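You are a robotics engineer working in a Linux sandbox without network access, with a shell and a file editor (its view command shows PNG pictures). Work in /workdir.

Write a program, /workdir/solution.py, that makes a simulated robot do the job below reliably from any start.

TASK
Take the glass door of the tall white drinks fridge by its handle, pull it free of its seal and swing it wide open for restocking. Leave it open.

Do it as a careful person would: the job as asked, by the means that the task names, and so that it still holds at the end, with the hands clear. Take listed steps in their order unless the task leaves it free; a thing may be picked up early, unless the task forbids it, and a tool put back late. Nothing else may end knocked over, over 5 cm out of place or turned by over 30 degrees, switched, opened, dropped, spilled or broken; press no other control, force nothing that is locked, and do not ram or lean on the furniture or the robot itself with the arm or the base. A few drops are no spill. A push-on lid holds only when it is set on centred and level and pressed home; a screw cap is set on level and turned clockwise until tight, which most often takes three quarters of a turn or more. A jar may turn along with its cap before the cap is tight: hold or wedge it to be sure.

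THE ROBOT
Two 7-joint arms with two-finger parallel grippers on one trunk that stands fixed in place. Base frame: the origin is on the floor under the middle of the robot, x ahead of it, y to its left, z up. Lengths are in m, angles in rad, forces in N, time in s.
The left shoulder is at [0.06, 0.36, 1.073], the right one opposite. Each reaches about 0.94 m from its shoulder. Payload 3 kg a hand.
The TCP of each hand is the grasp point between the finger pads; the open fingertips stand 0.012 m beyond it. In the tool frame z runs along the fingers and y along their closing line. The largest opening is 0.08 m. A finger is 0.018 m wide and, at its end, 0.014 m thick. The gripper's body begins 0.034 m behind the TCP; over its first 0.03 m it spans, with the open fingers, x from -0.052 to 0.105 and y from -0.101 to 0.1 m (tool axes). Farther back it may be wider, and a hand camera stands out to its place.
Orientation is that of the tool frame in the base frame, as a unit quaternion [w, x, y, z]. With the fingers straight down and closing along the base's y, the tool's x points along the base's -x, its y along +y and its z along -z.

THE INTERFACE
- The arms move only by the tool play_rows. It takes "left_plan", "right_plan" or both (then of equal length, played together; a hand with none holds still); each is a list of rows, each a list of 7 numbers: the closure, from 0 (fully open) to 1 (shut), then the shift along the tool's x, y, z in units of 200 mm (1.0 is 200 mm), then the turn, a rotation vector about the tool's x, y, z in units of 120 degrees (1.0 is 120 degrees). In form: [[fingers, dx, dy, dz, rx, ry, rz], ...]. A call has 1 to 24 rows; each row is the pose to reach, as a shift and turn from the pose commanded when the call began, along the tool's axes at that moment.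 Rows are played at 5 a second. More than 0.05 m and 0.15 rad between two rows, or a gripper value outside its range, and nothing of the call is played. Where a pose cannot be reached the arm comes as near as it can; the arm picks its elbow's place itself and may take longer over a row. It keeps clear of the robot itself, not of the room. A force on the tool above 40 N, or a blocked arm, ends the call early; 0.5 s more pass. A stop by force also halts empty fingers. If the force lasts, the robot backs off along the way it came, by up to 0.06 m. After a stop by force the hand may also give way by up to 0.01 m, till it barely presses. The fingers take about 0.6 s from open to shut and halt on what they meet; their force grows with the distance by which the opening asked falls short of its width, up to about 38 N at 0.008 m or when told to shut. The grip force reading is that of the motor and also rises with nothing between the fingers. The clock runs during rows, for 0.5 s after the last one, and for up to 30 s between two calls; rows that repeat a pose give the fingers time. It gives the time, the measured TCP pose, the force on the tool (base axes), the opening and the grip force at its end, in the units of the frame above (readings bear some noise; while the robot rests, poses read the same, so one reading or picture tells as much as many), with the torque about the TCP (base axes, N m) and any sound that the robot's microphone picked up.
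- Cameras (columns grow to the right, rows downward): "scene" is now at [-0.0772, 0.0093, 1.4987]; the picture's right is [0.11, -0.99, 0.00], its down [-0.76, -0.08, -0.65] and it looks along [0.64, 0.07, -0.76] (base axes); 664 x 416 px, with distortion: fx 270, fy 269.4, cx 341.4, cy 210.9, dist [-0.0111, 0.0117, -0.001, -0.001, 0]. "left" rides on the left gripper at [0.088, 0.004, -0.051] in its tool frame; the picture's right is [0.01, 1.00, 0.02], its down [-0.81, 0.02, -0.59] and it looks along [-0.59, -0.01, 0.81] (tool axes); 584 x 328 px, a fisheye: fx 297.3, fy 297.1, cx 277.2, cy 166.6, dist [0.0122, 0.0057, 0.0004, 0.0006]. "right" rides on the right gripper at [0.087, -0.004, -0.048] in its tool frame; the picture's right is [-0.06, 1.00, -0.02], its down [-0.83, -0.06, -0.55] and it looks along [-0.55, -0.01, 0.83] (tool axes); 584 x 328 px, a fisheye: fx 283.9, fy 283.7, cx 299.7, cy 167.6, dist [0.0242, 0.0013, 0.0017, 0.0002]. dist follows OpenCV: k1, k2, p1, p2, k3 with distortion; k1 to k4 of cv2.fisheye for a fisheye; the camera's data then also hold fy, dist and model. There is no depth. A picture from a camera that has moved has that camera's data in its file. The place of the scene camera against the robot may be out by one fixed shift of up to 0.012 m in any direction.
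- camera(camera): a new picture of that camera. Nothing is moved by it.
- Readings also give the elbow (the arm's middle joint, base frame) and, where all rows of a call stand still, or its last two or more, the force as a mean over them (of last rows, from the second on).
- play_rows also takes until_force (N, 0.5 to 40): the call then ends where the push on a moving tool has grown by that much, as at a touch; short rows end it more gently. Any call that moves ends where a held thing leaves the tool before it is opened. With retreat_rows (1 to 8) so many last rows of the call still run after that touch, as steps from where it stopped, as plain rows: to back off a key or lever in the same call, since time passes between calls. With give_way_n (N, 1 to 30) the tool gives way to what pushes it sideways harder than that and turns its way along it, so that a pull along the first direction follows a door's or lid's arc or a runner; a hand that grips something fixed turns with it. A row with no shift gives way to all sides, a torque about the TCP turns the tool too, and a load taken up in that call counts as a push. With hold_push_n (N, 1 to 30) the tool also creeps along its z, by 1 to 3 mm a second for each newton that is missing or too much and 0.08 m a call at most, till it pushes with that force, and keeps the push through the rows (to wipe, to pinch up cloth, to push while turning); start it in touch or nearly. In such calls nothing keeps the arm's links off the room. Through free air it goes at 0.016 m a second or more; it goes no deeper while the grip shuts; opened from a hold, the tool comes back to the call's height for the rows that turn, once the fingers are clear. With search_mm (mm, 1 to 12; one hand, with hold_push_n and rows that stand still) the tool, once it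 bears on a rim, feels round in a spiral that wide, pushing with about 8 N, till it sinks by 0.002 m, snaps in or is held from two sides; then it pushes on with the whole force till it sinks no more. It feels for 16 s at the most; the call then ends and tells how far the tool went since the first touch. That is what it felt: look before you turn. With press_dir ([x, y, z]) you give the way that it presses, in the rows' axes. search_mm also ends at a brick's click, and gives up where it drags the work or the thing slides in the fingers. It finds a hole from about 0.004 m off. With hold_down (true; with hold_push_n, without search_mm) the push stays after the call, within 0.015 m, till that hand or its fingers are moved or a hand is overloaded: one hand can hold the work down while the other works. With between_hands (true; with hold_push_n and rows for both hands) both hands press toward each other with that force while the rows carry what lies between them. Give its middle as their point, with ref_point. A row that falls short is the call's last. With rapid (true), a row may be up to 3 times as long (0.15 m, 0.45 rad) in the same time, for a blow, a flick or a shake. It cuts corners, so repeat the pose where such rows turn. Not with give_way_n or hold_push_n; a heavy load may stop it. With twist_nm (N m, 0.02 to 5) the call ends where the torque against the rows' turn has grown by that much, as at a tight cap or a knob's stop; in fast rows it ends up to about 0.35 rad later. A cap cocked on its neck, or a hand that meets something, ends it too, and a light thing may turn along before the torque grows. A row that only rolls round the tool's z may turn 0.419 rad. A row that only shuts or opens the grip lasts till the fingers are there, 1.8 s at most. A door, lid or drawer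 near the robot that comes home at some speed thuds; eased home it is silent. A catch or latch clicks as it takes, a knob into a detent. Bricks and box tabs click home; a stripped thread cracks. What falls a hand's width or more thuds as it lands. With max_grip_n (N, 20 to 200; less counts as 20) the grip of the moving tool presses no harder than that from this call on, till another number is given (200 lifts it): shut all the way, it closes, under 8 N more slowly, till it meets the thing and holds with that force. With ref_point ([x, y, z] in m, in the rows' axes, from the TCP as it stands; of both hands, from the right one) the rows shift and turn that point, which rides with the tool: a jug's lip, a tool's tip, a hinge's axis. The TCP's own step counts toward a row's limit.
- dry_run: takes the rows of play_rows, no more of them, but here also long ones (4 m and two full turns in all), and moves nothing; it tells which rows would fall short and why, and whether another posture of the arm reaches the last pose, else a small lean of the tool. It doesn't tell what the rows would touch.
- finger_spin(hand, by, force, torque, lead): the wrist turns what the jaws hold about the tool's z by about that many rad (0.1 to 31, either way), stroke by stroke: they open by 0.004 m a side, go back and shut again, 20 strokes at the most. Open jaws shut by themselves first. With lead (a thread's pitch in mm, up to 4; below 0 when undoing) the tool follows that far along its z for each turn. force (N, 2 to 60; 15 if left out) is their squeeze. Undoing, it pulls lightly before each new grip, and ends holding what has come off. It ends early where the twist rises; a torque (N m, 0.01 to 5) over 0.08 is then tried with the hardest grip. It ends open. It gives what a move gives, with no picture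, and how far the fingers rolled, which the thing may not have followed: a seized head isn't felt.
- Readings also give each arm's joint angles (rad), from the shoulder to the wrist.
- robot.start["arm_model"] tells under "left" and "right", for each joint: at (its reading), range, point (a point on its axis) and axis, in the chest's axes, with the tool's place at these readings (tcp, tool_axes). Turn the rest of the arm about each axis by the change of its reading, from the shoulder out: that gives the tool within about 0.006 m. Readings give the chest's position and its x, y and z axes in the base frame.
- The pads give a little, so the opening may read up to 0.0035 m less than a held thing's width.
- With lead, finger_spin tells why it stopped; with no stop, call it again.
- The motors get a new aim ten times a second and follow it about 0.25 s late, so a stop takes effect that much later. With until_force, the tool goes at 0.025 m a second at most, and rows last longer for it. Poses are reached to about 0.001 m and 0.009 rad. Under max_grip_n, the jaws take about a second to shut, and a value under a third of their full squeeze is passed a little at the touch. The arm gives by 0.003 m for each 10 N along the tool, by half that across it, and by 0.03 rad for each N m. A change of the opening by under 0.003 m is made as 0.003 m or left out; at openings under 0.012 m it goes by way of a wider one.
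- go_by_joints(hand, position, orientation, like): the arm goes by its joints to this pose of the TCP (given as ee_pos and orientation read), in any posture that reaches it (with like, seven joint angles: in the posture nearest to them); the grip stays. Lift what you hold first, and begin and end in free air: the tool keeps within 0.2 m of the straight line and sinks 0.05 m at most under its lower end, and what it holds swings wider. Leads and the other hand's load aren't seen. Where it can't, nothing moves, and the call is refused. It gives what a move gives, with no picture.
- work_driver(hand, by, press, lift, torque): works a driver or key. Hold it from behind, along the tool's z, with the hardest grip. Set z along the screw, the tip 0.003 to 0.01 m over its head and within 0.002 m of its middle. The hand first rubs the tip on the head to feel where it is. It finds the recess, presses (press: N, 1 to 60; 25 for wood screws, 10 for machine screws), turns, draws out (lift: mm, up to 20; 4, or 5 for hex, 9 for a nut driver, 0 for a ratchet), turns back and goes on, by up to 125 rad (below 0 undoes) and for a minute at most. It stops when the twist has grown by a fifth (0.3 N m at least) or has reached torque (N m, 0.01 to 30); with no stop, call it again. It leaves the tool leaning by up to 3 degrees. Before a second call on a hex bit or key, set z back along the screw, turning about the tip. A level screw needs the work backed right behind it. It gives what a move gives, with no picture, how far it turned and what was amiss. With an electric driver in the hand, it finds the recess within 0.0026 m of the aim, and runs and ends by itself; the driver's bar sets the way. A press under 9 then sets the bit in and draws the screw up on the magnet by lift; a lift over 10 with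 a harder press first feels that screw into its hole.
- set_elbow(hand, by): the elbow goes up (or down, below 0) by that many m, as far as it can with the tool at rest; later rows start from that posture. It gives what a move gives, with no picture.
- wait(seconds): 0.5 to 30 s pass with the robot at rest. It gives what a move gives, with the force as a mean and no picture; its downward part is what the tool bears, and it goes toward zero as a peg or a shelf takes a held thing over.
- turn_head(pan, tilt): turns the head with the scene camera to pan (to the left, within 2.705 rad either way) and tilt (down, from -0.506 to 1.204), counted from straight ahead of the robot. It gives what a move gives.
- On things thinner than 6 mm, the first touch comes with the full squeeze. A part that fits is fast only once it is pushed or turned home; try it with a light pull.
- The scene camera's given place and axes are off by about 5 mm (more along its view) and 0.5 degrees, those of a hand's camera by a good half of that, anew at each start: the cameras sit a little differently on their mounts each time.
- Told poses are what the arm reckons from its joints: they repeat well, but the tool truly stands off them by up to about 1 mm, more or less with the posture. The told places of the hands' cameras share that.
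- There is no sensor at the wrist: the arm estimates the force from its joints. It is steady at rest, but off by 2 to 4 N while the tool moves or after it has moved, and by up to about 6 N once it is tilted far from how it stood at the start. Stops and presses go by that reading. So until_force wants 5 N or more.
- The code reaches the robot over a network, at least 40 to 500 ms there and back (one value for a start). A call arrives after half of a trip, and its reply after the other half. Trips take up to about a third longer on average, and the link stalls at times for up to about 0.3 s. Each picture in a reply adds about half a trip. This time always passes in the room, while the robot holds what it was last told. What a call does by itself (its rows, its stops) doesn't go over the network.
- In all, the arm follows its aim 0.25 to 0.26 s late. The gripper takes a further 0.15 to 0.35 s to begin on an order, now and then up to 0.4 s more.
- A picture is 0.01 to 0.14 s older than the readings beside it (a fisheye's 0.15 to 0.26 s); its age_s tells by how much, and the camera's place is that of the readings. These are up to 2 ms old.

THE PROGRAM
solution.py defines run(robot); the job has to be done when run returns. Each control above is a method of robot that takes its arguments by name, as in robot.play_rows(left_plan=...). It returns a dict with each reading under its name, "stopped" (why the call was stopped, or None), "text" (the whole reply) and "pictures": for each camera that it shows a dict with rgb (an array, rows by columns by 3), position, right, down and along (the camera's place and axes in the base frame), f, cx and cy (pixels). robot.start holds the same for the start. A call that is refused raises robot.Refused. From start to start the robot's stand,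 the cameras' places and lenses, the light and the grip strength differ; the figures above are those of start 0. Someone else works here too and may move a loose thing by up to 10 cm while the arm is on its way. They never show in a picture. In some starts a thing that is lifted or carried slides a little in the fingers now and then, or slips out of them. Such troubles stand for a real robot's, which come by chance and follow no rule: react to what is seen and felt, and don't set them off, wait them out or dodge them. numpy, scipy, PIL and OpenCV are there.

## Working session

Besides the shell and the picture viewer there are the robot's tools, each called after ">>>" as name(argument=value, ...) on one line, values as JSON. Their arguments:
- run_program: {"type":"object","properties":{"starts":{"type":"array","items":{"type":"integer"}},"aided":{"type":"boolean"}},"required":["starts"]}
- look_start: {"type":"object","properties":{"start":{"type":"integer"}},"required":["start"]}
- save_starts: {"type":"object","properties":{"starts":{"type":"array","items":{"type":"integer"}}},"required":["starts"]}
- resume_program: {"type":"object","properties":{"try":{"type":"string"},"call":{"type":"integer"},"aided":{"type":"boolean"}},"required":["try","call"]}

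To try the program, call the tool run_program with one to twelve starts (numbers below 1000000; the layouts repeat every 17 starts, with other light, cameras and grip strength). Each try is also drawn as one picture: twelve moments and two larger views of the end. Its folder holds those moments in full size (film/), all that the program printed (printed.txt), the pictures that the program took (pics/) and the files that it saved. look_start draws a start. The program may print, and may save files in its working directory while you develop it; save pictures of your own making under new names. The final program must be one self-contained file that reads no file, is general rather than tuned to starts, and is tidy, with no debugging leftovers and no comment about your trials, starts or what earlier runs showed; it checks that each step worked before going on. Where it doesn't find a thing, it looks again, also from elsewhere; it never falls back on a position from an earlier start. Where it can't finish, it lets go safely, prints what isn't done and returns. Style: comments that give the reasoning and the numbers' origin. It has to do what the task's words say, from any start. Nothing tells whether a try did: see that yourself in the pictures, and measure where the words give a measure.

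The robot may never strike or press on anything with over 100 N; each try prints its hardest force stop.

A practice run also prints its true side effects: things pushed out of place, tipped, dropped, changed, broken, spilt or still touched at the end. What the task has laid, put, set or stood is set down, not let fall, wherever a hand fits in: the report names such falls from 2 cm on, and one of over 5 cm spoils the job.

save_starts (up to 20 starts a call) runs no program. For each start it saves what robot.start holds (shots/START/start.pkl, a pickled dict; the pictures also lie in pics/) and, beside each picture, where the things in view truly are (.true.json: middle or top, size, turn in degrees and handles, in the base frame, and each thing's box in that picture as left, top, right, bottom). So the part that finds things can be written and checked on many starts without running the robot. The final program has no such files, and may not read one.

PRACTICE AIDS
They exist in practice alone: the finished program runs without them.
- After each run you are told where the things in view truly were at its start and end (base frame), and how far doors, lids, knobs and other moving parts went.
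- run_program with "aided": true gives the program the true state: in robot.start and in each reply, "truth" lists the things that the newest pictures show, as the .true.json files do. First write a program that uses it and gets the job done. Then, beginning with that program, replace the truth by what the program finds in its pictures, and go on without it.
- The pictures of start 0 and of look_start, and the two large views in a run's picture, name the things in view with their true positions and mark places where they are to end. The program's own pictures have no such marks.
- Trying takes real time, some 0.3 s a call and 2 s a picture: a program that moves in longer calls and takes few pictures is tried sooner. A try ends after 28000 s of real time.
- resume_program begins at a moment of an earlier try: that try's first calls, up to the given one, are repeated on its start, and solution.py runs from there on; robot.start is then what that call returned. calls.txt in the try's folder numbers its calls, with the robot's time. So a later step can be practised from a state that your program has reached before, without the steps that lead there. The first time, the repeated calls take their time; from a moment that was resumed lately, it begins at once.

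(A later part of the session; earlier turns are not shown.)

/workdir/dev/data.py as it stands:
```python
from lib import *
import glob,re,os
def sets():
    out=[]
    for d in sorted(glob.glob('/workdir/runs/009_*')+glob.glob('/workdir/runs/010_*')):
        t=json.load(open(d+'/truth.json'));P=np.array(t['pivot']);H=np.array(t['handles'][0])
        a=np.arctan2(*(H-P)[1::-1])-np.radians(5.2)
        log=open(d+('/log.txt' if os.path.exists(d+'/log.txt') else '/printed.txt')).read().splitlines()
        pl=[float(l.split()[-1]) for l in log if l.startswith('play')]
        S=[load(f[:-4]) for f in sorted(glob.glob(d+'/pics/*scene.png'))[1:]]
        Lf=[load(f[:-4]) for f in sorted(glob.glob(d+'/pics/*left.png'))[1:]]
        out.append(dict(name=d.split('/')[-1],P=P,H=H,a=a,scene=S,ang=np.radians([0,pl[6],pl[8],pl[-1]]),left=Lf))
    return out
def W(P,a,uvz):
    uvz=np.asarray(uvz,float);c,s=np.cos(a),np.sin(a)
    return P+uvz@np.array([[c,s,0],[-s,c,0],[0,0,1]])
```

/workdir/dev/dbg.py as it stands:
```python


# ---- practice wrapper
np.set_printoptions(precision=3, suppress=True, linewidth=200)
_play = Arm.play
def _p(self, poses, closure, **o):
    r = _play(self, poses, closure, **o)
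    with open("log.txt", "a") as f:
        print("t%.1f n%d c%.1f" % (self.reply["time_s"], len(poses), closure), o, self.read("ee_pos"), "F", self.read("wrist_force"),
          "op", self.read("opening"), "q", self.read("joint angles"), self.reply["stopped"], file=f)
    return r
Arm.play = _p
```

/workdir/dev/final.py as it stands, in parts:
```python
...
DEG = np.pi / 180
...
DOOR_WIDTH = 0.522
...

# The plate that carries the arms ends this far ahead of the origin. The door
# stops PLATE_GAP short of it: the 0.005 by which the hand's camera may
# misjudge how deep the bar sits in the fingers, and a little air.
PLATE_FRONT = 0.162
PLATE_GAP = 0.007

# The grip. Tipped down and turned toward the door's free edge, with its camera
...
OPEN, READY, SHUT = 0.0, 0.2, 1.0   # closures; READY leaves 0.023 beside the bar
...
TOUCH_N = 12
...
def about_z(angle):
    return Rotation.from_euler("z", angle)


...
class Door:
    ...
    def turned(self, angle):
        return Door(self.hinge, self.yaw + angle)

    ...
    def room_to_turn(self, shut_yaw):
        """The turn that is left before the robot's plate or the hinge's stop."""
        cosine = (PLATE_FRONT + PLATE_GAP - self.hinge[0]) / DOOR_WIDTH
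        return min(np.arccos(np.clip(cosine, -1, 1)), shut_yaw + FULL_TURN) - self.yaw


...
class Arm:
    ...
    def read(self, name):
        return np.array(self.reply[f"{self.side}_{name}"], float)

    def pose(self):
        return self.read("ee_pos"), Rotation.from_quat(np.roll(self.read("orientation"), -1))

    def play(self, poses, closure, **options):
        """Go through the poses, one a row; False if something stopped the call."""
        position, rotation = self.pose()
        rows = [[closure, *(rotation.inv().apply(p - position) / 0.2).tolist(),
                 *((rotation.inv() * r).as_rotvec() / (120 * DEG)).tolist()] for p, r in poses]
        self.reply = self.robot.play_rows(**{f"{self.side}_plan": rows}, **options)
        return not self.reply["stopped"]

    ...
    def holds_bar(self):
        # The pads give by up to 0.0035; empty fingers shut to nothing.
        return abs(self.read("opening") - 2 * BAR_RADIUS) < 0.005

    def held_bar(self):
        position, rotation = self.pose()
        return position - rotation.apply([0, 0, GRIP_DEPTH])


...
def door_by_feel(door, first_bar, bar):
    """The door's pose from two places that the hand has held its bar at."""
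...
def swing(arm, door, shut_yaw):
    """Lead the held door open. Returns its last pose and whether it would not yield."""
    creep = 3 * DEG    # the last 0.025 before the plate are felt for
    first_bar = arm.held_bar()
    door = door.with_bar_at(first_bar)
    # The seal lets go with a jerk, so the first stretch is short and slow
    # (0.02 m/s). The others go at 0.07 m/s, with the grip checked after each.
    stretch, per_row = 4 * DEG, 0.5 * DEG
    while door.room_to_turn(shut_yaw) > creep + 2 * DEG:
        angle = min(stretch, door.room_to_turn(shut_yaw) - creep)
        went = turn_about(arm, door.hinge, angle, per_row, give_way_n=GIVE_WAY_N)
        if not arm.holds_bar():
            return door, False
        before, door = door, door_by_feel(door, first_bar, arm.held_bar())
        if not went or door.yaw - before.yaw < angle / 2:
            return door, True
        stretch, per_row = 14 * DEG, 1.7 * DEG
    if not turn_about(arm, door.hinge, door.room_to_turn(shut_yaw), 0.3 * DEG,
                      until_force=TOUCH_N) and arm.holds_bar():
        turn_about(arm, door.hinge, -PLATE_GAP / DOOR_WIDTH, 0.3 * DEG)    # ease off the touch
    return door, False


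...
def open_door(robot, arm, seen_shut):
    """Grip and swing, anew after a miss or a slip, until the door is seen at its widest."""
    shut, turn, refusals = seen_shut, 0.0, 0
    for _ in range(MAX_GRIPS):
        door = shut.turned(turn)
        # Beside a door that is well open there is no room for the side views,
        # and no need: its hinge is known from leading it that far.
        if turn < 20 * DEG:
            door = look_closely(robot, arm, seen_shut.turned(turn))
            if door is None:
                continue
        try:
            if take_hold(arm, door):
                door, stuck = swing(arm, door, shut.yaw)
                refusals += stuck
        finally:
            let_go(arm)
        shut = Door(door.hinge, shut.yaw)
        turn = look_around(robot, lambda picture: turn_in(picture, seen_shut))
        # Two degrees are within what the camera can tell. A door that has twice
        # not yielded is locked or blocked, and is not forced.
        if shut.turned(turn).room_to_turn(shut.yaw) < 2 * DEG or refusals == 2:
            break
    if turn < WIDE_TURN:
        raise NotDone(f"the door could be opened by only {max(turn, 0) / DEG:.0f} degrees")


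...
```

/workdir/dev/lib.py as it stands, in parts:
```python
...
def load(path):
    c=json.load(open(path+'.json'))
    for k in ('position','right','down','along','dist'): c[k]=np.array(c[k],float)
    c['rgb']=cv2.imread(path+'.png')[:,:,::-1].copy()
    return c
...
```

>>> run_program(starts=[11,16,8,1,10], aided=true)

```text
start 11: the program ran to its end; ended at 66 s after 35 calls; force stops 0; side effects: none; picture: runs/012_start11/film.png
truly, at the start (base frame, m): drinks fridge door middle [0.603, -0.261, 0.914], turned to 0.0 degrees (shut 0.0, open 105.0); herbal drink bottle middle [0.605, -0.431, 1.178], turned -97.0 degrees; herbal drink bottle middle [0.706, -0.309, 1.178], turned 178.0 degrees; herbal drink bottle middle [0.693, -0.438, 1.178], turned -123.0 degrees; herbal drink bottle middle [0.662, -0.351, 0.938], turned 174.0 degrees; herbal drink bottle middle [0.831, -0.307, 1.178], turned 160.0 degrees; herbal drink bottle middle [0.781, -0.449, 1.178], turned -115.0 degrees; herbal drink bottle middle [0.661, -0.46, 0.938], turned -124.0 degrees; herbal drink bottle middle [0.683, -0.579, 1.178], turned -153.0 degrees; herbal drink bottle middle [0.768, -0.364, 0.938], turned -100.0 degrees; herbal drink bottle middle [0.735, -0.546, 1.178], turned -114.0 degrees; herbal drink bottle middle [0.799, -0.279, 0.938], turned -171.0 degrees; herbal drink bottle middle [0.853, -0.424, 1.178], turned -177.0 degrees
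truly, at the end (base frame, m): drinks fridge door middle [0.301, -0.177, 0.914], turned to 75.0 degrees (shut 0.0, open 105.0)
truly, parts that move: drinks fridge door turns from 0 (shut) to 105 (open) degrees: 0 at the start, 0 to 75.9 on the way, 75 at the end
planned end: edge [ 0.168  0.053 -0.002] yaw 116.04 hinge [ 0.398 -0.416 -0.002]
touch True edge [ 0.165  0.052 -0.002] yaw 116.45 [ 2.5 -2.3  0.7]
Done: the fridge's door stands open by 74 degrees, hands clear.

start 16: the program ran to its end; ended at 73 s after 35 calls; force stops 0; side effects: none; picture: runs/012_start16/film.png
truly, at the start (base frame, m): drinks fridge door middle [0.623, -0.228, 0.909], turned to 0.0 degrees (shut 0.0, open 105.0); herbal drink bottle middle [0.691, -0.336, 1.173], turned -152.0 degrees; herbal drink bottle middle [0.802, -0.196, 1.173], turned -148.0 degrees; herbal drink bottle middle [0.695, -0.302, 0.933], turned 179.0 degrees; herbal drink bottle middle [0.78, -0.217, 0.933], turned -144.0 degrees; herbal drink bottle middle [0.819, -0.309, 1.173], turned -100.0 degrees; herbal drink bottle middle [0.73, -0.412, 1.173], turned -166.0 degrees; herbal drink bottle middle [0.783, -0.341, 0.933], turned -86.0 degrees; herbal drink bottle middle [0.726, -0.409, 0.933], turned 165.0 degrees; herbal drink bottle middle [0.881, -0.38, 1.173], turned -175.0 degrees; herbal drink bottle middle [0.775, -0.487, 1.173], turned -82.0 degrees; herbal drink bottle middle [0.762, -0.482, 0.933], turned -131.0 degrees; herbal drink bottle middle [0.883, -0.369, 0.933], turned -173.0 degrees
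truly, at the end (base frame, m): drinks fridge door middle [0.314, -0.161, 0.909], turned to 75.8 degrees (shut 0.0, open 105.0)
truly, parts that move: drinks fridge door turns from 0 (shut) to 105 (open) degrees: 0 at the start, 0 to 76.7 on the way, 75.8 at the end
planned end: edge [ 0.169  0.062 -0.003] yaw 119.41 hinge [ 0.426 -0.393 -0.003]
touch True edge [ 0.163  0.058 -0.003] yaw 120.15 [ 2.  -1.4 -1.3]
Done: the fridge's door stands open by 76 degrees, hands clear.

start 8: the program ran to its end; ended at 68 s after 35 calls; force stops 0; side effects: none; picture: runs/012_start8/film.png
truly, at the start (base frame, m): drinks fridge door middle [0.609, -0.255, 0.917], turned to 0.0 degrees (shut 0.0, open 105.0); herbal drink bottle middle [0.667, -0.38, 1.181], turned -117.0 degrees; herbal drink bottle middle [0.672, -0.352, 0.941], turned -121.0 degrees; herbal drink bottle middle [0.794, -0.254, 1.181], turned 151.0 degrees; herbal drink bottle middle [0.603, -0.43, 0.941], turned -153.0 degrees; herbal drink bottle middle [0.789, -0.34, 1.181], turned -152.0 degrees; herbal drink bottle middle [0.733, -0.429, 1.181], turned -167.0 degrees; herbal drink bottle middle [0.745, -0.364, 0.941], turned -85.0 degrees; herbal drink bottle middle [0.824, -0.299, 0.941], turned 169.0 degrees
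truly, at the end (base frame, m): drinks fridge door middle [0.303, -0.171, 0.917], turned to 75.9 degrees (shut 0.0, open 105.0); pink card middle [0.232, -1.26, 0.886], turned -35.0 degrees
truly, parts that move: drinks fridge door turns from 0 (shut) to 105 (open) degrees: 0 at the start, 0 to 76.9 on the way, 75.9 at the end
planned end: edge [0.168 0.059 0.006] yaw 116.58 hinge [ 0.402 -0.408  0.006]
touch True edge [0.166 0.058 0.006] yaw 116.87 [ 2.8 -4.5  1.6]
Done: the fridge's door stands open by 77 degrees, hands clear.

start 1: the program ran to its end; ended at 64 s after 36 calls; force stops 0; side effects: none; picture: runs/012_start1/film.png
truly, at the start (base frame, m): drinks fridge door middle [0.732, -0.105, 0.921], turned to 0.0 degrees (shut 0.0, open 105.0); herbal drink bottle middle [0.804, -0.207, 1.185], turned -149.0 degrees; herbal drink bottle middle [0.826, -0.274, 1.185], turned -152.0 degrees; herbal drink bottle middle [0.751, -0.277, 0.945], turned -146.0 degrees; herbal drink bottle middle [0.86, -0.114, 0.945], turned -137.0 degrees; herbal drink bottle middle [0.846, -0.209, 0.945], turned -166.0 degrees; herbal drink bottle middle [0.829, -0.358, 1.185], turned -108.0 degrees; herbal drink bottle middle [0.93, -0.298, 1.185], turned -121.0 degrees
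truly, at the end (base frame, m): drinks fridge door middle [0.377, -0.116, 0.921], turned to 87.2 degrees (shut 0.0, open 105.0)
truly, parts that move: drinks fridge door turns from 0 (shut) to 105 (open) degrees: 0 at the start, 0 to 88.1 on the way, 87.2 at the end
planned end: edge [0.169 0.048 0.006] yaw 138.62 hinge [ 0.561 -0.297  0.006]
touch True edge [0.162 0.041 0.006] yaw 139.69 [6.1 2.4 2.8]
Done: the fridge's door stands open by 88 degrees, hands clear.

start 10: the program ran to its end; ended at 67 s after 36 calls; force stops 0; side effects: none; picture: runs/012_start10/film.png
truly, at the start (base frame, m): drinks fridge door middle [0.691, -0.284, 0.907], turned to 0.0 degrees (shut 0.0, open 105.0); herbal drink bottle middle [0.667, -0.447, 1.172], turned -132.0 degrees; herbal drink bottle middle [0.753, -0.373, 1.172], turned -147.0 degrees; herbal drink bottle middle [0.826, -0.314, 1.172], turned -109.0 degrees; herbal drink bottle middle [0.682, -0.427, 0.932], turned -119.0 degrees
truly, at the end (base frame, m): drinks fridge door middle [0.34, -0.216, 0.907], turned to 87.9 degrees (shut 0.0, open 105.0)
truly, parts that move: drinks fridge door turns from 0 (shut) to 105 (open) degrees: 0 at the start, 0 to 88.8 on the way, 87.9 at the end
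planned end: edge [ 0.169 -0.014 -0.007] yaw 126.49 hinge [ 0.48  -0.433 -0.007]
touch True edge [ 0.163 -0.019 -0.007] yaw 127.40 [ 2.9 -0.2  0.7]
Done: the fridge's door stands open by 88 degrees, hands clear.
```

```bash
cd /workdir/dev; cat > /tmp/c.py <<'EOF'
import sys;sys.path.insert(0,'/workdir/dev')
from data import *
from scipy.optimize import least_squares
S={int(s['name'].split('start')[1])%17:s for s in sets()}
T={0:79.7,11:75.9,16:76.7,8:76.9,1:88.1,10:88.8}
A=[];b=[]
for k,t in T.items():
    s=S[k];y=s['a']+np.radians(t);print(k,s['P'],np.degrees(s['a']),np.degrees(y),s['P'][0]+0.522*np.cos(y))
    A.append([np.cos(y),-np.sin(y),-1]);b.append(-s['P'][0])
A=np.array(A);b=np.array(b)
x=np.linalg.lstsq(A,b,rcond=None)[0];print(x,A@x-b)
x=np.linalg.lstsq(A[:,[0,2]],b,rcond=None)[0];print(x,A[:,[0,2]]@x-b)
for k,s in sorted(S.items()):
    print(k,np.degrees(np.arccos((x[1]-s['P'][0])/x[0])-s['a']))
EOF
python3 /tmp/c.py; cat ../runs/012_start8/log.txt ../runs/012_start11/log.txt
```

```text
0 [ 0.502 -0.288  0.004] 50.95015659282894 130.65015659282895 0.16194903400423627
11 [ 0.398 -0.416  0.   ] 40.696446864878624 116.59644686487863 0.16429870149619755
16 [ 0.425 -0.393 -0.005] 43.310178872495584 120.01017887249557 0.1639196925379588
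8 [ 0.402 -0.409  0.003] 40.28830447992599 117.188304479926 0.1634896574054937
1 [ 0.56  -0.297  0.007] 51.621488340607264 139.72148834060724 0.16176053652149414
10 [ 0.48  -0.432 -0.007] 38.65750057695568 127.45750057695567 0.1625338047189988
[ 0.50224448 -0.01543192  0.18674721] [-2.20445462e-04  1.95059647e-04  4.16350116e-04 -5.04085483e-04
  6.18228453e-05  5.12983361e-05]
[0.51403177 0.16754348] [-0.00040364  0.00032262  0.00036155 -0.00041301  0.0002961  -0.00016362]
0 79.64072636533632
1 88.15107739298809
2 78.20449363499038
3 80.60891145928025
4 86.384062246872
5 78.61714815186305
6 79.8894907048805
7 88.86719492230034
8 76.84825781941112
9 79.08491019458977
10 88.77702856247703
11 75.94022328068
12 78.67646845689349
13 87.62289302337459
15 91.5970873320873
16 76.74654951354147
t21.8 n8 c0.0 {} [0.715 0.101 1.144] F [0.3 0.7 1.5] op 0.0801 q [-0.93   0.963  1.477  1.888 -2.224  0.302 -1.833] None
t24.6 n8 c0.0 {} [ 0.59  -0.067  1.151] F [0.  0.2 1.3] op 0.0801 q [-0.721  0.866  1.616  2.065 -2.276  0.681 -1.55 ] None
t26.9 n5 c0.0 {} [ 0.686 -0.021  1.11 ] F [ 0.8  1.9 -0.1] op 0.0801 q [-0.663  1.002  1.442  1.864 -2.358  0.525 -1.655] None
t28.9 n4 c0.2 {} [ 0.722 -0.038  1.075] F [1.4 0.8 1.7] op 0.064 q [-0.529  1.094  1.347  1.71  -2.438  0.501 -1.656] None
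t31.4 n5 c0.2 {'until_force': 12} [ 0.758 -0.059  1.06 ] F [0.2 0.9 1.3] op 0.064 q [-0.396  1.176  1.29   1.518 -2.416  0.461 -1.737] None
t33.6 n4 c1.0 {'give_way_n': 8} [ 0.758 -0.059  1.06 ] F [2.  1.6 1.1] op 0.0177 q [-0.394  1.173  1.288  1.518 -2.414  0.461 -1.738] None
t36.2 n9 c1.0 {'give_way_n': 8} [ 0.733 -0.035  1.06 ] F [1.3 0.9 1.4] op 0.0177 q [-0.503  1.101  1.325  1.702 -2.482  0.576 -1.588] None
t38.8 n9 c1.0 {'give_way_n': 8} [0.632 0.034 1.059] F [2.6 0.3 0.7] op 0.0177 q [-0.822  0.843  1.513  2.215 -2.442  0.925 -1.258] None
t41.4 n9 c1.0 {'give_way_n': 8} [0.519 0.076 1.059] F [ 1.6 -1.  -1.1] op 0.0177 q [-1.086  0.714  1.869  2.574 -2.185  1.262 -1.068] None
t44.0 n9 c1.0 {'give_way_n': 8} [0.399 0.09  1.059] F [ 0.7 -4.5 -3.4] op 0.0177 q [-1.042  0.681  2.175  2.733 -1.765  1.667 -0.873] None
t46.6 n9 c1.0 {'give_way_n': 8} [0.278 0.075 1.059] F [ 3.2 -6.9 -2.7] op 0.0177 q [-0.761  0.445  2.278  2.608 -1.21   1.888 -0.604] None
t49.2 n9 c1.0 {'give_way_n': 8} [0.167 0.031 1.059] F [ 5.2 -8.  -0.9] op 0.0177 q [-0.557  0.044  2.253  2.321 -0.716  1.923 -0.515] None
t52.1 n11 c1.0 {'until_force': 12} [0.144 0.018 1.059] F [ 5.5 -8.3 -1.9] op 0.0177 q [-0.539 -0.059  2.25   2.243 -0.616  1.934 -0.525] None
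t54.0 n21 c1.0 {'until_force': 8} [0.141 0.017 1.059] F [ 2.8 -4.5  1.6] op 0.0177 q [-0.534 -0.073  2.246  2.234 -0.606  1.936 -0.529] stopped in row 5 (left hand): the force on the tool changed by as much as was asked; the commanded pose now lies on the row's line, as far along as the tool got
t55.5 n4 c1.0 {} [0.149 0.021 1.059] F [  4.4 -10.    0.9] op 0.0177 q [-0.531 -0.038  2.239  2.262 -0.639  1.93  -0.524] None
t57.8 n2 c0.0 {} [0.149 0.021 1.059] F [ 1.3 -4.7  2. ] op 0.0801 q [-0.531 -0.038  2.238  2.26  -0.639  1.93  -0.524] None
t59.3 n4 c0.0 {} [ 0.119 -0.008  1.075] F [ 3.  -3.1  2.9] op 0.0801 q [-0.508 -0.15   2.25   2.131 -0.569  1.969 -0.585] None
t65.3 n11 c0.0 {} [ 0.03  -0.131  1.081] F [ 1.2 -2.4  0.8] op 0.0801 q [-0.585 -0.23   2.272  1.829 -0.162  1.674 -0.588] None
t20.8 n8 c0.0 {} [0.708 0.095 1.135] F [-3.5  1.2 -1. ] op 0.08 q [-0.929  0.972  1.475  1.906 -2.269  0.305 -1.803] None
t23.4 n8 c0.0 {} [ 0.58  -0.071  1.142] F [-2.   0.4 -0.8] op 0.08 q [-0.716  0.874  1.616  2.087 -2.302  0.691 -1.534] None
t25.5 n5 c0.0 {} [ 0.676 -0.026  1.1  ] F [-1.8  2.  -2. ] op 0.08 q [-0.661  1.014  1.442  1.887 -2.4    0.527 -1.627] None
t27.4 n4 c0.2 {} [ 0.715 -0.04   1.066] F [-2.6  1.9 -1.5] op 0.064 q [-0.534  1.096  1.34   1.728 -2.449  0.489 -1.655] None
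t29.9 n5 c0.2 {'until_force': 12} [ 0.75  -0.062  1.052] F [-2.3  1.5 -1.4] op 0.064 q [-0.405  1.182  1.293  1.545 -2.452  0.463 -1.71 ] None
t32.0 n4 c1.0 {'give_way_n': 8} [ 0.749 -0.063  1.052] F [-2.7 -2.1 -0.6] op 0.018 q [-0.405  1.183  1.293  1.546 -2.452  0.464 -1.709] None
t34.5 n9 c1.0 {'give_way_n': 8} [ 0.724 -0.04   1.052] F [-3.7 -3.9 -1.4] op 0.018 q [-0.511  1.115  1.333  1.728 -2.517  0.583 -1.571] None
t37.0 n9 c1.0 {'give_way_n': 8} [0.624 0.028 1.052] F [-5.1 -8.7 -0.7] op 0.018 q [-0.82   0.876  1.513  2.236 -2.473  0.934 -1.26 ] None
t39.5 n9 c1.0 {'give_way_n': 8} [0.509 0.07  1.052] F [-2.5 -7.4  0.2] op 0.018 q [-1.047  0.742  1.848  2.594 -2.204  1.3   -1.058] None
t42.1 n9 c1.0 {'give_way_n': 8} [0.39  0.082 1.052] F [-1.  -5.2  0.8] op 0.018 q [-0.969  0.693  2.131  2.73  -1.759  1.695 -0.852] None
t44.6 n9 c1.0 {'give_way_n': 8} [0.271 0.066 1.052] F [ 2.2 -3.8  1.1] op 0.018 q [-0.663  0.442  2.201  2.59  -1.203  1.89  -0.579] None
t46.9 n8 c1.0 {'give_way_n': 8} [0.167 0.026 1.051] F [ 2.4 -0.9  1.6] op 0.018 q [-0.454  0.035  2.147  2.327 -0.723  1.885 -0.52 ] None
t49.8 n11 c1.0 {'until_force': 12} [0.143 0.013 1.052] F [ 3.8 -4.1  4.8] op 0.018 q [-0.44  -0.084  2.147  2.248 -0.609  1.887 -0.541] None
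t51.6 n21 c1.0 {'until_force': 8} [0.14  0.011 1.052] F [ 2.5 -2.3  0.7] op 0.018 q [-0.435 -0.101  2.143  2.236 -0.593  1.888 -0.546] stopped in row 5 (left hand): the force on the tool changed by as much as was asked; the commanded pose now lies on the row's line, as far along as the tool got
t53.2 n4 c1.0 {} [0.147 0.015 1.052] F [ 0.7 -4.   5.2] op 0.018 q [-0.428 -0.063  2.135  2.262 -0.63   1.885 -0.538] None
t55.5 n2 c0.0 {} [0.147 0.015 1.052] F [-2.4  0.5  1.6] op 0.08 q [-0.428 -0.065  2.133  2.262 -0.628  1.885 -0.538] None
t57.4 n4 c0.0 {} [ 0.116 -0.013  1.066] F [-0.1  1.4  2. ] op 0.08 q [-0.522 -0.157  2.267  2.136 -0.564  1.932 -0.581] None
t62.9 n10 c0.0 {} [ 0.03  -0.131  1.079] F [-0.2  2.1  0. ] op 0.08 q [-0.614 -0.227  2.306  1.831 -0.168  1.672 -0.578] None
```

```bash
cd /workdir/dev; python3 - <<'EOF'
s=open('final.py').read()
s=s.replace('''# The plate that carries the arms ends this far ahead of the origin. The door
# stops PLATE_GAP short of it: the 0.005 by which the hand's camera may
# misjudge how deep the bar sits in the fingers, and a little air.
PLATE_FRONT = 0.162
PLATE_GAP = 0.007
''','''# The plate that carries the arms ends this far ahead of the origin (measured by
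# touch). The door stops PLATE_GAP short of it, which is the most that the hand's
# camera misjudges how deep the bar sits in the fingers.
PLATE_FRONT = 0.164
PLATE_GAP = 0.005
''')
s=s.replace('''    if not turn_about(arm, door.hinge, door.room_to_turn(shut_yaw), 0.3 * DEG,
                      until_force=TOUCH_N) and arm.holds_bar():
        turn_about(arm, door.hinge, -PLATE_GAP / DOOR_WIDTH, 0.3 * DEG)    # ease off the touch
    return door, False
''','''    went = turn_about(arm, door.hinge, door.room_to_turn(shut_yaw), 0.3 * DEG,
                      until_force=TOUCH_N)
    if not arm.holds_bar():
        return door, False
    if not went:
        turn_about(arm, door.hinge, -PLATE_GAP / DOOR_WIDTH, 0.3 * DEG)    # ease off the touch
    return door_by_feel(door, first_bar, arm.held_bar()), False
''')
s=s.replace('''        # Two degrees are within what the camera can tell. A door that has twice
        # not yielded is locked or blocked, and is not forced.
        if shut.turned(turn).room_to_turn(shut.yaw) < 2 * DEG or refusals == 2:
            break
''','''        # The hand tells the turn to within a degree and the head camera to within
        # three, so the camera has only to bear out that the door stayed put.
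        at_widest = (door.room_to_turn(shut.yaw) < 2 * DEG
                     and shut.turned(turn).room_to_turn(shut.yaw) < 4 * DEG)
        # A door that has twice not yielded is locked or blocked, and is not forced.
        if at_widest or refusals == 2:
            break
''')
open('final.py','w').write(s)
EOF
cat > fault.py <<'EOF'
# fault kind is chosen from the start's readings
_run = run
_turn_about = turn_about
_match = match_bar
_door_in = door_in
ST = dict(n=0, m=0, d=0)
def turn_about(arm, hinge, angle, per_row, **o):
    ST["n"] += 1
    if ST["n"] in ST["slip"]:
        position, rotation = arm.pose()
        _turn_about(arm, hinge, angle * ST["share"], per_row, **o)
        arm.play([arm.pose()] * 2, 0.5)
        position, rotation = arm.pose()
        rest = max(angle * (1 - ST["share"]), 3.5 * DEG)
        angles = np.linspace(0, rest, int(rest / (1.7*DEG)) + 2)[1:]
        arm.play([(hinge + about_z(a).apply(position - hinge), about_z(a) * rotation) for a in angles], 0.5)
        print("slip at stretch", ST["n"])
        return arm.play([arm.pose()] * 2, SHUT)
    return _turn_about(arm, hinge, angle, per_row, **o)
def match_bar(pictures, door):
    b, s, l = _match(pictures, door)
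    print("match", len(pictures), b - door.bar, "%.2f %.2f" % (s, l))
    ST["m"] += 1
    if ST["m"] == 1:
        b = b + about_z(door.yaw).apply(ST["miss"])
    return b, s, l
def door_in(p):
    ST["d"] += 1
    d = _door_in(p) if ST["d"] > ST["blind"] else None
    print("door_in", d and (d.hinge, round(d.yaw / DEG, 1)))
    return d
_turn_in = turn_in
def turn_in(p, s):
    t = _turn_in(p, s)
    print("turn_in", t and round(t / DEG, 1))
    return t
def run(robot):
    key = round(robot.start["left_ee_pos"][0], 3)
    ST.update(dict(slip=(), share=0.5, miss=[0, 0, 0], blind=0)); ST.update(KINDS[min(KINDS, key=lambda k: abs(k - key))])
    print(ST)
    _run(robot)
EOF
python3 - <<'EOF'
import pickle,glob
kinds={0:dict(slip=(1,),share=0.0),11:dict(slip=(2,),share=0.7),8:dict(slip=(3,),share=0.4),16:dict(slip=(5,),share=0.5),1:dict(miss=[0.04,0,0]),10:dict(miss=[0,0.03,0],blind=1),2:dict(slip=(7,),share=0.1),15:dict(miss=[-0.035,0,0],blind=2)}
K={}
for k,v in kinds.items():
    s=pickle.load(open(f'/workdir/shots/{k}/start.pkl','rb'));K[round(s['left_ee_pos'][0],3)]=v
print(K,len(K))
open('/workdir/dev/kinds.py','w').write('KINDS=%r\n'%K)
EOF
cat final.py dbg.py fault.py kinds.py > ../solution.py
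```

```text
{0.551: {'slip': (1,), 'share': 0.0}, 0.595: {'slip': (2,), 'share': 0.7}, 0.487: {'slip': (3,), 'share': 0.4}, 0.538: {'slip': (5,), 'share': 0.5}, 0.423: {'miss': [0.04, 0, 0]}, 0.615: {'miss': [0, 0.03, 0], 'blind': 1}, 0.512: {'slip': (7,), 'share': 0.1}, 0.511: {'miss': [-0.035, 0, 0], 'blind': 2}} 8
```

>>> run_program(starts=[0,11,8,16,1,10,2,15], aided=true)

```text
start 0: the program ran to its end; ended at 81 s after 52 calls; force stops 0; side effects: none; picture: runs/013_start0/film.png
truly, at the start (base frame, m): drinks fridge door middle [0.676, -0.098, 0.912], turned to 0.0 degrees (shut 0.0, open 105.0); herbal drink bottle middle [0.717, -0.214, 1.176], turned -105.0 degrees; herbal drink bottle middle [0.742, -0.169, 0.936], turned -98.0 degrees; herbal drink bottle middle [0.796, -0.136, 0.936], turned -93.0 degrees; herbal drink bottle middle [0.885, -0.155, 1.176], turned 179.0 degrees; herbal drink bottle middle [0.81, -0.242, 0.936], turned -117.0 degrees
truly, at the end (base frame, m): drinks fridge door middle [0.35, -0.079, 0.912], turned to 78.7 degrees (shut 0.0, open 105.0)
truly, parts that move: drinks fridge door turns from 0 (shut) to 105 (open) degrees: 0 at the start, 0 to 78.7 on the way, 78.7 at the end
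{'n': 0, 'm': 0, 'd': 0, 'slip': (1,), 'share': 0.0, 'miss': [0, 0, 0], 'blind': 0}
door_in (array([ 0.489, -0.288,  0.003]), 50.3)
match 3 [0.01  0.003 0.   ] 2.45 1.02
slip at stretch 1
turn_in 0.2
match 3 [0.012 0.002 0.   ] 2.55 1.00
turn_in 79.4
turn_in 79.4
Done: the fridge's door stands open by 79 degrees, hands clear.

start 11: the program ran to its end; ended at 88 s after 51 calls; force stops 0; side effects: none; picture: runs/013_start11/film.png
truly, at the start (base frame, m): drinks fridge door middle [0.603, -0.261, 0.914], turned to 0.0 degrees (shut 0.0, open 105.0); herbal drink bottle middle [0.605, -0.431, 1.178], turned -97.0 degrees; herbal drink bottle middle [0.706, -0.309, 1.178], turned 178.0 degrees; herbal drink bottle middle [0.693, -0.438, 1.178], turned -123.0 degrees; herbal drink bottle middle [0.662, -0.351, 0.938], turned 174.0 degrees; herbal drink bottle middle [0.831, -0.307, 1.178], turned 160.0 degrees; herbal drink bottle middle [0.781, -0.449, 1.178], turned -115.0 degrees; herbal drink bottle middle [0.661, -0.46, 0.938], turned -124.0 degrees; herbal drink bottle middle [0.683, -0.579, 1.178], turned -153.0 degrees; herbal drink bottle middle [0.768, -0.364, 0.938], turned -100.0 degrees; herbal drink bottle middle [0.735, -0.546, 1.178], turned -114.0 degrees; herbal drink bottle middle [0.799, -0.279, 0.938], turned -171.0 degrees; herbal drink bottle middle [0.853, -0.424, 1.178], turned -177.0 degrees
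truly, at the end (base frame, m): drinks fridge door middle [0.298, -0.179, 0.914], turned to 75.7 degrees (shut 0.0, open 105.0)
truly, parts that move: drinks fridge door turns from 0 (shut) to 105 (open) degrees: 0 at the start, 0 to 75.7 on the way, 75.7 at the end
{'n': 0, 'm': 0, 'd': 0, 'slip': (2,), 'share': 0.7, 'miss': [0, 0, 0], 'blind': 0}
door_in (array([ 0.391, -0.419, -0.002]), 39.6)
match 3 [0.003 0.01  0.   ] 2.18 0.80
slip at stretch 2
turn_in 13.8
match 3 [0.002 0.009 0.   ] 1.77 0.32
turn_in 75.0
turn_in 75.0
Done: the fridge's door stands open by 75 degrees, hands clear.

start 8: the program ran to its end; ended at 87 s after 46 calls; force stops 0; side effects: none; picture: runs/013_start8/film.png
truly, at the start (base frame, m): drinks fridge door middle [0.609, -0.255, 0.917], turned to 0.0 degrees (shut 0.0, open 105.0); herbal drink bottle middle [0.667, -0.38, 1.181], turned -117.0 degrees; herbal drink bottle middle [0.672, -0.352, 0.941], turned -121.0 degrees; herbal drink bottle middle [0.794, -0.254, 1.181], turned 151.0 degrees; herbal drink bottle middle [0.603, -0.43, 0.941], turned -153.0 degrees; herbal drink bottle middle [0.789, -0.34, 1.181], turned -152.0 degrees; herbal drink bottle middle [0.733, -0.429, 1.181], turned -167.0 degrees; herbal drink bottle middle [0.745, -0.364, 0.941], turned -85.0 degrees; herbal drink bottle middle [0.824, -0.299, 0.941], turned 169.0 degrees
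truly, at the end (base frame, m): drinks fridge door middle [0.303, -0.171, 0.917], turned to 76.1 degrees (shut 0.0, open 105.0); pink card middle [0.232, -1.26, 0.886], turned -35.0 degrees
truly, parts that move: drinks fridge door turns from 0 (shut) to 105 (open) degrees: 0 at the start, 0 to 76.1 on the way, 76.1 at the end
{'n': 0, 'm': 0, 'd': 0, 'slip': (3,), 'share': 0.4, 'miss': [0, 0, 0], 'blind': 0}
door_in (array([ 0.407, -0.419,  0.006]), 40.6)
match 3 [0.001 0.005 0.   ] 2.41 0.93
slip at stretch 3
turn_in 23.4
turn_in 76.6
turn_in 76.6
Done: the fridge's door stands open by 77 degrees, hands clear.

start 16: the program ran to its end; ended at 92 s after 46 calls; force stops 0; side effects: none; picture: runs/013_start16/film.png
truly, at the start (base frame, m): drinks fridge door middle [0.623, -0.228, 0.909], turned to 0.0 degrees (shut 0.0, open 105.0); herbal drink bottle middle [0.691, -0.336, 1.173], turned -152.0 degrees; herbal drink bottle middle [0.802, -0.196, 1.173], turned -148.0 degrees; herbal drink bottle middle [0.695, -0.302, 0.933], turned 179.0 degrees; herbal drink bottle middle [0.78, -0.217, 0.933], turned -144.0 degrees; herbal drink bottle middle [0.819, -0.309, 1.173], turned -100.0 degrees; herbal drink bottle middle [0.73, -0.412, 1.173], turned -166.0 degrees; herbal drink bottle middle [0.783, -0.341, 0.933], turned -86.0 degrees; herbal drink bottle middle [0.726, -0.409, 0.933], turned 165.0 degrees; herbal drink bottle middle [0.881, -0.38, 1.173], turned -175.0 degrees; herbal drink bottle middle [0.775, -0.487, 1.173], turned -82.0 degrees; herbal drink bottle middle [0.762, -0.482, 0.933], turned -131.0 degrees; herbal drink bottle middle [0.883, -0.369, 0.933], turned -173.0 degrees
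truly, at the end (base frame, m): drinks fridge door middle [0.313, -0.162, 0.909], turned to 76.2 degrees (shut 0.0, open 105.0)
truly, parts that move: drinks fridge door turns from 0 (shut) to 105 (open) degrees: 0 at the start, 0 to 76.2 on the way, 76.2 at the end
{'n': 0, 'm': 0, 'd': 0, 'slip': (5,), 'share': 0.5, 'miss': [0, 0, 0], 'blind': 0}
door_in (array([ 0.415, -0.388, -0.003]), 43.0)
match 3 [ 0.007 -0.003  0.   ] 1.92 0.48
slip at stretch 5
turn_in 53.0
turn_in 76.6
turn_in 76.6
Done: the fridge's door stands open by 77 degrees, hands clear.

start 1: the program ran to its end; ended at 74 s after 47 calls; force stops 0; side effects: none; picture: runs/013_start1/film.png
truly, at the start (base frame, m): drinks fridge door middle [0.732, -0.105, 0.921], turned to 0.0 degrees (shut 0.0, open 105.0); herbal drink bottle middle [0.804, -0.207, 1.185], turned -149.0 degrees; herbal drink bottle middle [0.826, -0.274, 1.185], turned -152.0 degrees; herbal drink bottle middle [0.751, -0.277, 0.945], turned -146.0 degrees; herbal drink bottle middle [0.86, -0.114, 0.945], turned -137.0 degrees; herbal drink bottle middle [0.846, -0.209, 0.945], turned -166.0 degrees; herbal drink bottle middle [0.829, -0.358, 1.185], turned -108.0 degrees; herbal drink bottle middle [0.93, -0.298, 1.185], turned -121.0 degrees
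truly, at the end (base frame, m): drinks fridge door middle [0.378, -0.115, 0.921], turned to 86.9 degrees (shut 0.0, open 105.0)
truly, parts that move: drinks fridge door turns from 0 (shut) to 105 (open) degrees: 0 at the start, 0 to 86.9 on the way, 86.9 at the end
{'n': 0, 'm': 0, 'd': 0, 'slip': (), 'share': 0.5, 'miss': [0.04, 0, 0], 'blind': 0}
door_in (array([ 0.563, -0.303,  0.006]), 51.8)
match 3 [-0.001  0.003  0.   ] 2.29 1.03
turn_in -0.2
match 3 [-0.004  0.004  0.   ] 2.33 0.90
turn_in 87.4
turn_in 87.4
Done: the fridge's door stands open by 87 degrees, hands clear.

start 10: the program ran to its end; ended at 87 s after 52 calls; force stops 0; side effects: none; picture: runs/013_start10/film.png
truly, at the start (base frame, m): drinks fridge door middle [0.691, -0.284, 0.907], turned to 0.0 degrees (shut 0.0, open 105.0); herbal drink bottle middle [0.667, -0.447, 1.172], turned -132.0 degrees; herbal drink bottle middle [0.753, -0.373, 1.172], turned -147.0 degrees; herbal drink bottle middle [0.826, -0.314, 1.172], turned -109.0 degrees; herbal drink bottle middle [0.682, -0.427, 0.932], turned -119.0 degrees
truly, at the end (base frame, m): drinks fridge door middle [0.339, -0.216, 0.907], turned to 88.0 degrees (shut 0.0, open 105.0)
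truly, parts that move: drinks fridge door turns from 0 (shut) to 105 (open) degrees: 0 at the start, 0 to 88 on the way, 88 at the end
{'n': 0, 'm': 0, 'd': 0, 'slip': (), 'share': 0.5, 'miss': [0, 0.03, 0], 'blind': 1}
door_in None
door_in (array([ 0.484, -0.44 , -0.006]), 38.0)
match 3 [-0.01   0.012  0.   ] 2.39 1.05
turn_in 0.2
match 3 [-0.008  0.01   0.   ] 2.47 1.03
turn_in 88.8
turn_in 88.8
Done: the fridge's door stands open by 89 degrees, hands clear.

start 2: the program ran to its end; ended at 76 s after 45 calls; force stops 0; side effects: none; picture: runs/013_start2/film.png
truly, at the start (base frame, m): drinks fridge door middle [0.626, -0.248, 0.909], turned to 0.0 degrees (shut 0.0, open 105.0); herbal drink bottle middle [0.608, -0.431, 0.933], turned 160.0 degrees; herbal drink bottle middle [0.708, -0.318, 0.933], turned -137.0 degrees; herbal drink bottle middle [0.641, -0.465, 1.173], turned -110.0 degrees; herbal drink bottle middle [0.764, -0.351, 0.933], turned -141.0 degrees; herbal drink bottle middle [0.845, -0.224, 1.173], turned -167.0 degrees; herbal drink bottle middle [0.825, -0.272, 0.933], turned -125.0 degrees; herbal drink bottle middle [0.761, -0.434, 0.933], turned -81.0 degrees
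truly, at the end (base frame, m): drinks fridge door middle [0.313, -0.174, 0.909], turned to 77.2 degrees (shut 0.0, open 105.0)
truly, parts that move: drinks fridge door turns from 0 (shut) to 105 (open) degrees: 0 at the start, 0 to 77.2 on the way, 77.2 at the end
{'n': 0, 'm': 0, 'd': 0, 'slip': (7,), 'share': 0.1, 'miss': [0, 0, 0], 'blind': 0}
door_in (array([ 0.429, -0.411, -0.002]), 41.3)
match 3 [-0.008  0.005  0.   ] 2.57 1.11
slip at stretch 7
turn_in 74.8
turn_in 77.8
turn_in 77.8
Done: the fridge's door stands open by 78 degrees, hands clear.

start 15: the program ran to its end; ended at 90 s after 53 calls; force stops 1, the hardest at 40 N; side effects: none; picture: runs/013_start15/film.png
truly, at the start (base frame, m): drinks fridge door middle [0.719, -0.243, 0.916], turned to 0.0 degrees (shut 0.0, open 105.0); herbal drink bottle middle [0.767, -0.347, 1.18], turned -174.0 degrees; herbal drink bottle middle [0.722, -0.429, 1.18], turned -124.0 degrees; herbal drink bottle middle [0.843, -0.283, 1.18], turned -171.0 degrees; herbal drink bottle middle [0.713, -0.374, 0.94], turned 157.0 degrees; herbal drink bottle middle [0.802, -0.484, 1.18], turned -153.0 degrees; herbal drink bottle middle [0.827, -0.277, 0.94], turned -151.0 degrees; herbal drink bottle middle [0.794, -0.352, 0.94], turned -153.0 degrees; herbal drink bottle middle [0.954, -0.274, 1.18], turned 162.0 degrees; herbal drink bottle middle [0.799, -0.561, 1.18], turned -153.0 degrees; herbal drink bottle middle [0.862, -0.361, 0.94], turned -117.0 degrees; herbal drink bottle middle [0.969, -0.406, 1.18], turned -177.0 degrees; herbal drink bottle middle [0.858, -0.44, 0.94], turned -135.0 degrees; herbal drink bottle middle [0.929, -0.499, 1.18], turned 176.0 degrees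; herbal drink bottle middle [1.009, -0.363, 1.18], turned -100.0 degrees
truly, at the end (base frame, m): drinks fridge door middle [0.358, -0.193, 0.916], turned to 89.9 degrees (shut 0.0, open 105.0)
truly, parts that move: drinks fridge door turns from 0 (shut) to 105 (open) degrees: 0 at the start, 0 to 89.9 on the way, 89.9 at the end
{'n': 0, 'm': 0, 'd': 0, 'slip': (), 'share': 0.5, 'miss': [-0.035, 0, 0], 'blind': 2}
door_in None
door_in None
door_in (array([ 0.497, -0.386, -0.009]), 40.2)
match 3 [ 0.008 -0.006  0.   ] 2.17 0.87
turn_in 0.2
match 3 [ 0.009 -0.007  0.   ] 2.26 0.99
turn_in 88.2
turn_in 88.2
Done: the fridge's door stands open by 88 degrees, hands clear.
```

```bash
cd /workdir/runs; cat 013_start15/log.txt | cut -c1-260; echo; cat 013_start11/log.txt | cut -c1-200 | tail -14; cat 013_start15/calls.txt | head -12
```

```text
t28.1 n9 c0.0 {} [0.81  0.132 1.129] F [ 1.7 -0.6 -0.2] op 0.08 q [-0.728  1.054  1.272  1.564 -1.955  0.155 -2.182] None
t30.7 n8 c0.0 {} [ 0.683 -0.037  1.136] F [ 1.9 -0.7  0.6] op 0.08 q [-0.634  0.981  1.464  1.834 -2.297  0.538 -1.702] None
t32.8 n5 c0.0 {} [0.778 0.01  1.094] F [ 0.5 -0.7 -0.5] op 0.08 q [-0.539  1.129  1.314  1.553 -2.271  0.356 -1.883] None
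t34.8 n5 c0.2 {} [ 0.795 -0.041  1.06 ] F [ 1.9 -0.6  0.3] op 0.064 q [-0.367  1.239  1.278  1.382 -2.325  0.38  -1.897] None
t37.2 n5 c0.2 {'until_force': 12} [ 0.822 -0.057  1.048] F [ 1.5 -0.8 -0.5] op 0.064 q [-0.246  1.304  1.236  1.194 -2.25   0.333 -2.   ] stopped in row 5 (left hand): the force on the tool passed its limit at 40 N (the readings are from after the stop); the c
t38.7 n2 c0.0 {} [ 0.822 -0.057  1.048] F [ 1.6 -0.9 -0.4] op 0.08 q [-0.246  1.304  1.236  1.194 -2.248  0.332 -2.002] None
t40.2 n4 c0.0 {} [ 0.786 -0.035  1.063] F [ 1.1 -2.1  1.2] op 0.08 q [-0.396  1.194  1.264  1.431 -2.337  0.375 -1.841] None
t45.4 n7 c0.0 {} [0.808 0.133 1.13 ] F [-0.1 -1.1 -1.1] op 0.08 q [-0.716  1.009  1.232  1.562 -1.951  0.129 -2.133] None
t48.0 n8 c0.0 {} [ 0.68  -0.035  1.135] F [ 1.6 -2.2  0.4] op 0.08 q [-0.637  0.942  1.449  1.841 -2.293  0.52  -1.663] None
t50.1 n5 c0.0 {} [0.778 0.011 1.095] F [ 1.6 -1.8 -0.4] op 0.08 q [-0.532  1.101  1.29   1.548 -2.267  0.34  -1.857] None
t52.2 n5 c0.2 {} [ 0.82  -0.019  1.06 ] F [1.1 0.4 0.8] op 0.064 q [-0.342  1.223  1.206  1.29  -2.231  0.293 -1.958] None
t54.7 n5 c0.2 {'until_force': 12} [ 0.858 -0.04   1.045] F [ 0.1 -1.6  1.1] op 0.064 q [-0.168  1.339  1.162  1.009 -2.04   0.237 -2.197] None
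t57.0 n4 c1.0 {'give_way_n': 8} [ 0.857 -0.041  1.045] F [-1.  -4.2  1.1] op 0.0179 q [-0.166  1.339  1.162  1.009 -2.042  0.237 -2.194] None
t59.5 n9 c1.0 {'give_way_n': 8} [ 0.832 -0.018  1.045] F [ 1.2 -4.7 -0.3] op 0.0179 q [-0.3    1.225  1.171  1.248 -2.313  0.339 -1.834] None
t62.0 n9 c1.0 {'give_way_n': 8} [0.73  0.048 1.045] F [-1.1 -9.7 -0.1] op 0.0179 q [-0.653  0.916  1.293  1.901 -2.489  0.726 -1.333] None
t64.6 n9 c1.0 {'give_way_n': 8} [0.616 0.087 1.044] F [ 1.2 -8.9 -0.2] op 0.0179 q [-0.911  0.625  1.541  2.332 -2.297  1.037 -1.054] None
t67.1 n9 c1.0 {'give_way_n': 8} [0.495 0.098 1.044] F [ 2.4 -7.9 -1.5] op 0.0179 q [-1.077  0.539  1.936  2.587 -1.93   1.391 -0.906] None
t69.6 n9 c1.0 {'give_way_n': 8} [0.376 0.079 1.044] F [ 3.1 -1.4  0.4] op 0.0179 q [-0.867  0.419  2.098  2.576 -1.433  1.705 -0.703] None
t72.1 n9 c1.0 {'give_way_n': 8} [0.265 0.031 1.044] F [ 7.  -4.1 -0.3] op 0.0179 q [-0.606  0.045  2.072  2.358 -0.887  1.759 -0.604] None
t74.4 n8 c1.0 {'give_way_n': 8} [ 0.174 -0.036  1.044] F [ 6.  -2.8  3.2] op 0.0179 q [-0.637 -0.415  2.147  2.009 -0.415  1.859 -0.703] None
t77.3 n11 c1.0 {'until_force': 12} [ 0.156 -0.054  1.044] F [ 6.7 -3.2  3.4] op 0.0179 q [-0.672 -0.504  2.171  1.906 -0.333  1.915 -0.719] None
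t79.8 n2 c0.0 {} [ 0.155 -0.054  1.044] F [ 1.9  1.1 -0.6] op 0.0796 q [-0.672 -0.506  2.173  1.904 -0.332  1.916 -0.721] None
t81.0 n4 c0.0 {} [ 0.148 -0.064  1.048] F [ 0.1  2.4 -0.7] op 0.0796 q [-0.679 -0.532  2.18   1.861 -0.318  1.939 -0.735] None
t86.7 n10 c0.0 {} [ 0.029 -0.13   1.079] F [ 0.5  1.5 -0.4] op 0.0796 q [-0.632 -0.216  2.332  1.836 -0.182  1.672 -0.572] None

t51.7 n8 c0.0 {} [ 0.492 -0.036  1.142] F [-1.2  1.3 -0.9] op 0.08 q [-0.983  0.679  1.939  2.391 -2.129  0.974 -1.274] None
t53.8 n5 c0.0 {} [0.574 0.031 1.101] F [-2.7  0.7 -1. ] op 0.08 q [-1.028  0.747  1.728  2.342 -2.347  0.817 -1.278] None
t55.6 n4 c0.2 {} [0.616 0.025 1.067] F [-2.1  0.7 -0.7] op 0.064 q [-0.857  0.784  1.527  2.224 -2.443  0.789 -1.246] None
t58.1 n5 c0.2 {'until_force': 12} [0.656 0.012 1.05 ] F [-2.3  1.4 -0.4] op 0.064 q [-0.714  0.853  1.401  2.087 -2.489  0.785 -1.274] None
t60.3 n4 c1.0 {'give_way_n': 8} [0.655 0.011 1.05 ] F [-3.8 -1.1 -1.6] op 0.018 q [-0.714  0.853  1.403  2.089 -2.487  0.785 -1.274] None
t62.8 n9 c1.0 {'give_way_n': 8} [0.624 0.028 1.05 ] F [-2.9 -3.4 -1.9] op 0.018 q [-0.801  0.778  1.477  2.218 -2.447  0.876 -1.196] None
t65.3 n9 c1.0 {'give_way_n': 8} [0.511 0.069 1.05 ] F [-3.1 -7.6  0.4] op 0.018 q [-1.089  0.648  1.869  2.581 -2.178  1.21  -1.014] None
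t67.8 n9 c1.0 {'give_way_n': 8} [0.391 0.083 1.05 ] F [-0.2 -2.2  0. ] op 0.018 q [-1.028  0.625  2.176  2.726 -1.726  1.63  -0.834] None
t70.3 n9 c1.0 {'give_way_n': 8} [0.271 0.066 1.05 ] F [ 0.3 -0.2  1.2] op 0.018 q [-0.75   0.396  2.272  2.597 -1.183  1.84  -0.592] None
t72.7 n8 c1.0 {'give_way_n': 8} [0.166 0.026 1.05 ] F [ 2.4 -2.5  4.6] op 0.018 q [-0.562  0.023  2.255  2.327 -0.716  1.878 -0.522] None
t75.4 n10 c1.0 {'until_force': 12} [0.143 0.013 1.05 ] F [ 3.  -1.8  4.5] op 0.018 q [-0.545 -0.075  2.255  2.248 -0.616  1.89  -0.532] None
t77.7 n2 c0.0 {} [0.143 0.013 1.05 ] F [0.4 2.2 0.4] op 0.08 q [-0.545 -0.077  2.253  2.246 -0.614  1.89  -0.534] None
t79.6 n4 c0.0 {} [ 0.114 -0.015  1.065] F [-0.4  3.3  1.5] op 0.08 q [-0.642 -0.154  2.395  2.122 -0.567  1.943 -0.571] None
t85.1 n10 c0.0 {} [ 0.03  -0.131  1.08 ] F [-1.   2.4 -0.1] op 0.08 q [-0.705 -0.204  2.41   1.831 -0.19   1.676 -0.555] None
1 2.7 s go_by_joints
2 5.2 s go_by_joints
3 7.8 s go_by_joints
4 11.2 s go_by_joints
5 16.1 s go_by_joints
6 17.7 s turn_head
7 18.9 s wait
8 19.1 s camera
9 20.7 s turn_head
10 21.9 s wait
11 22.1 s camera
12 23.9 s turn_head
```

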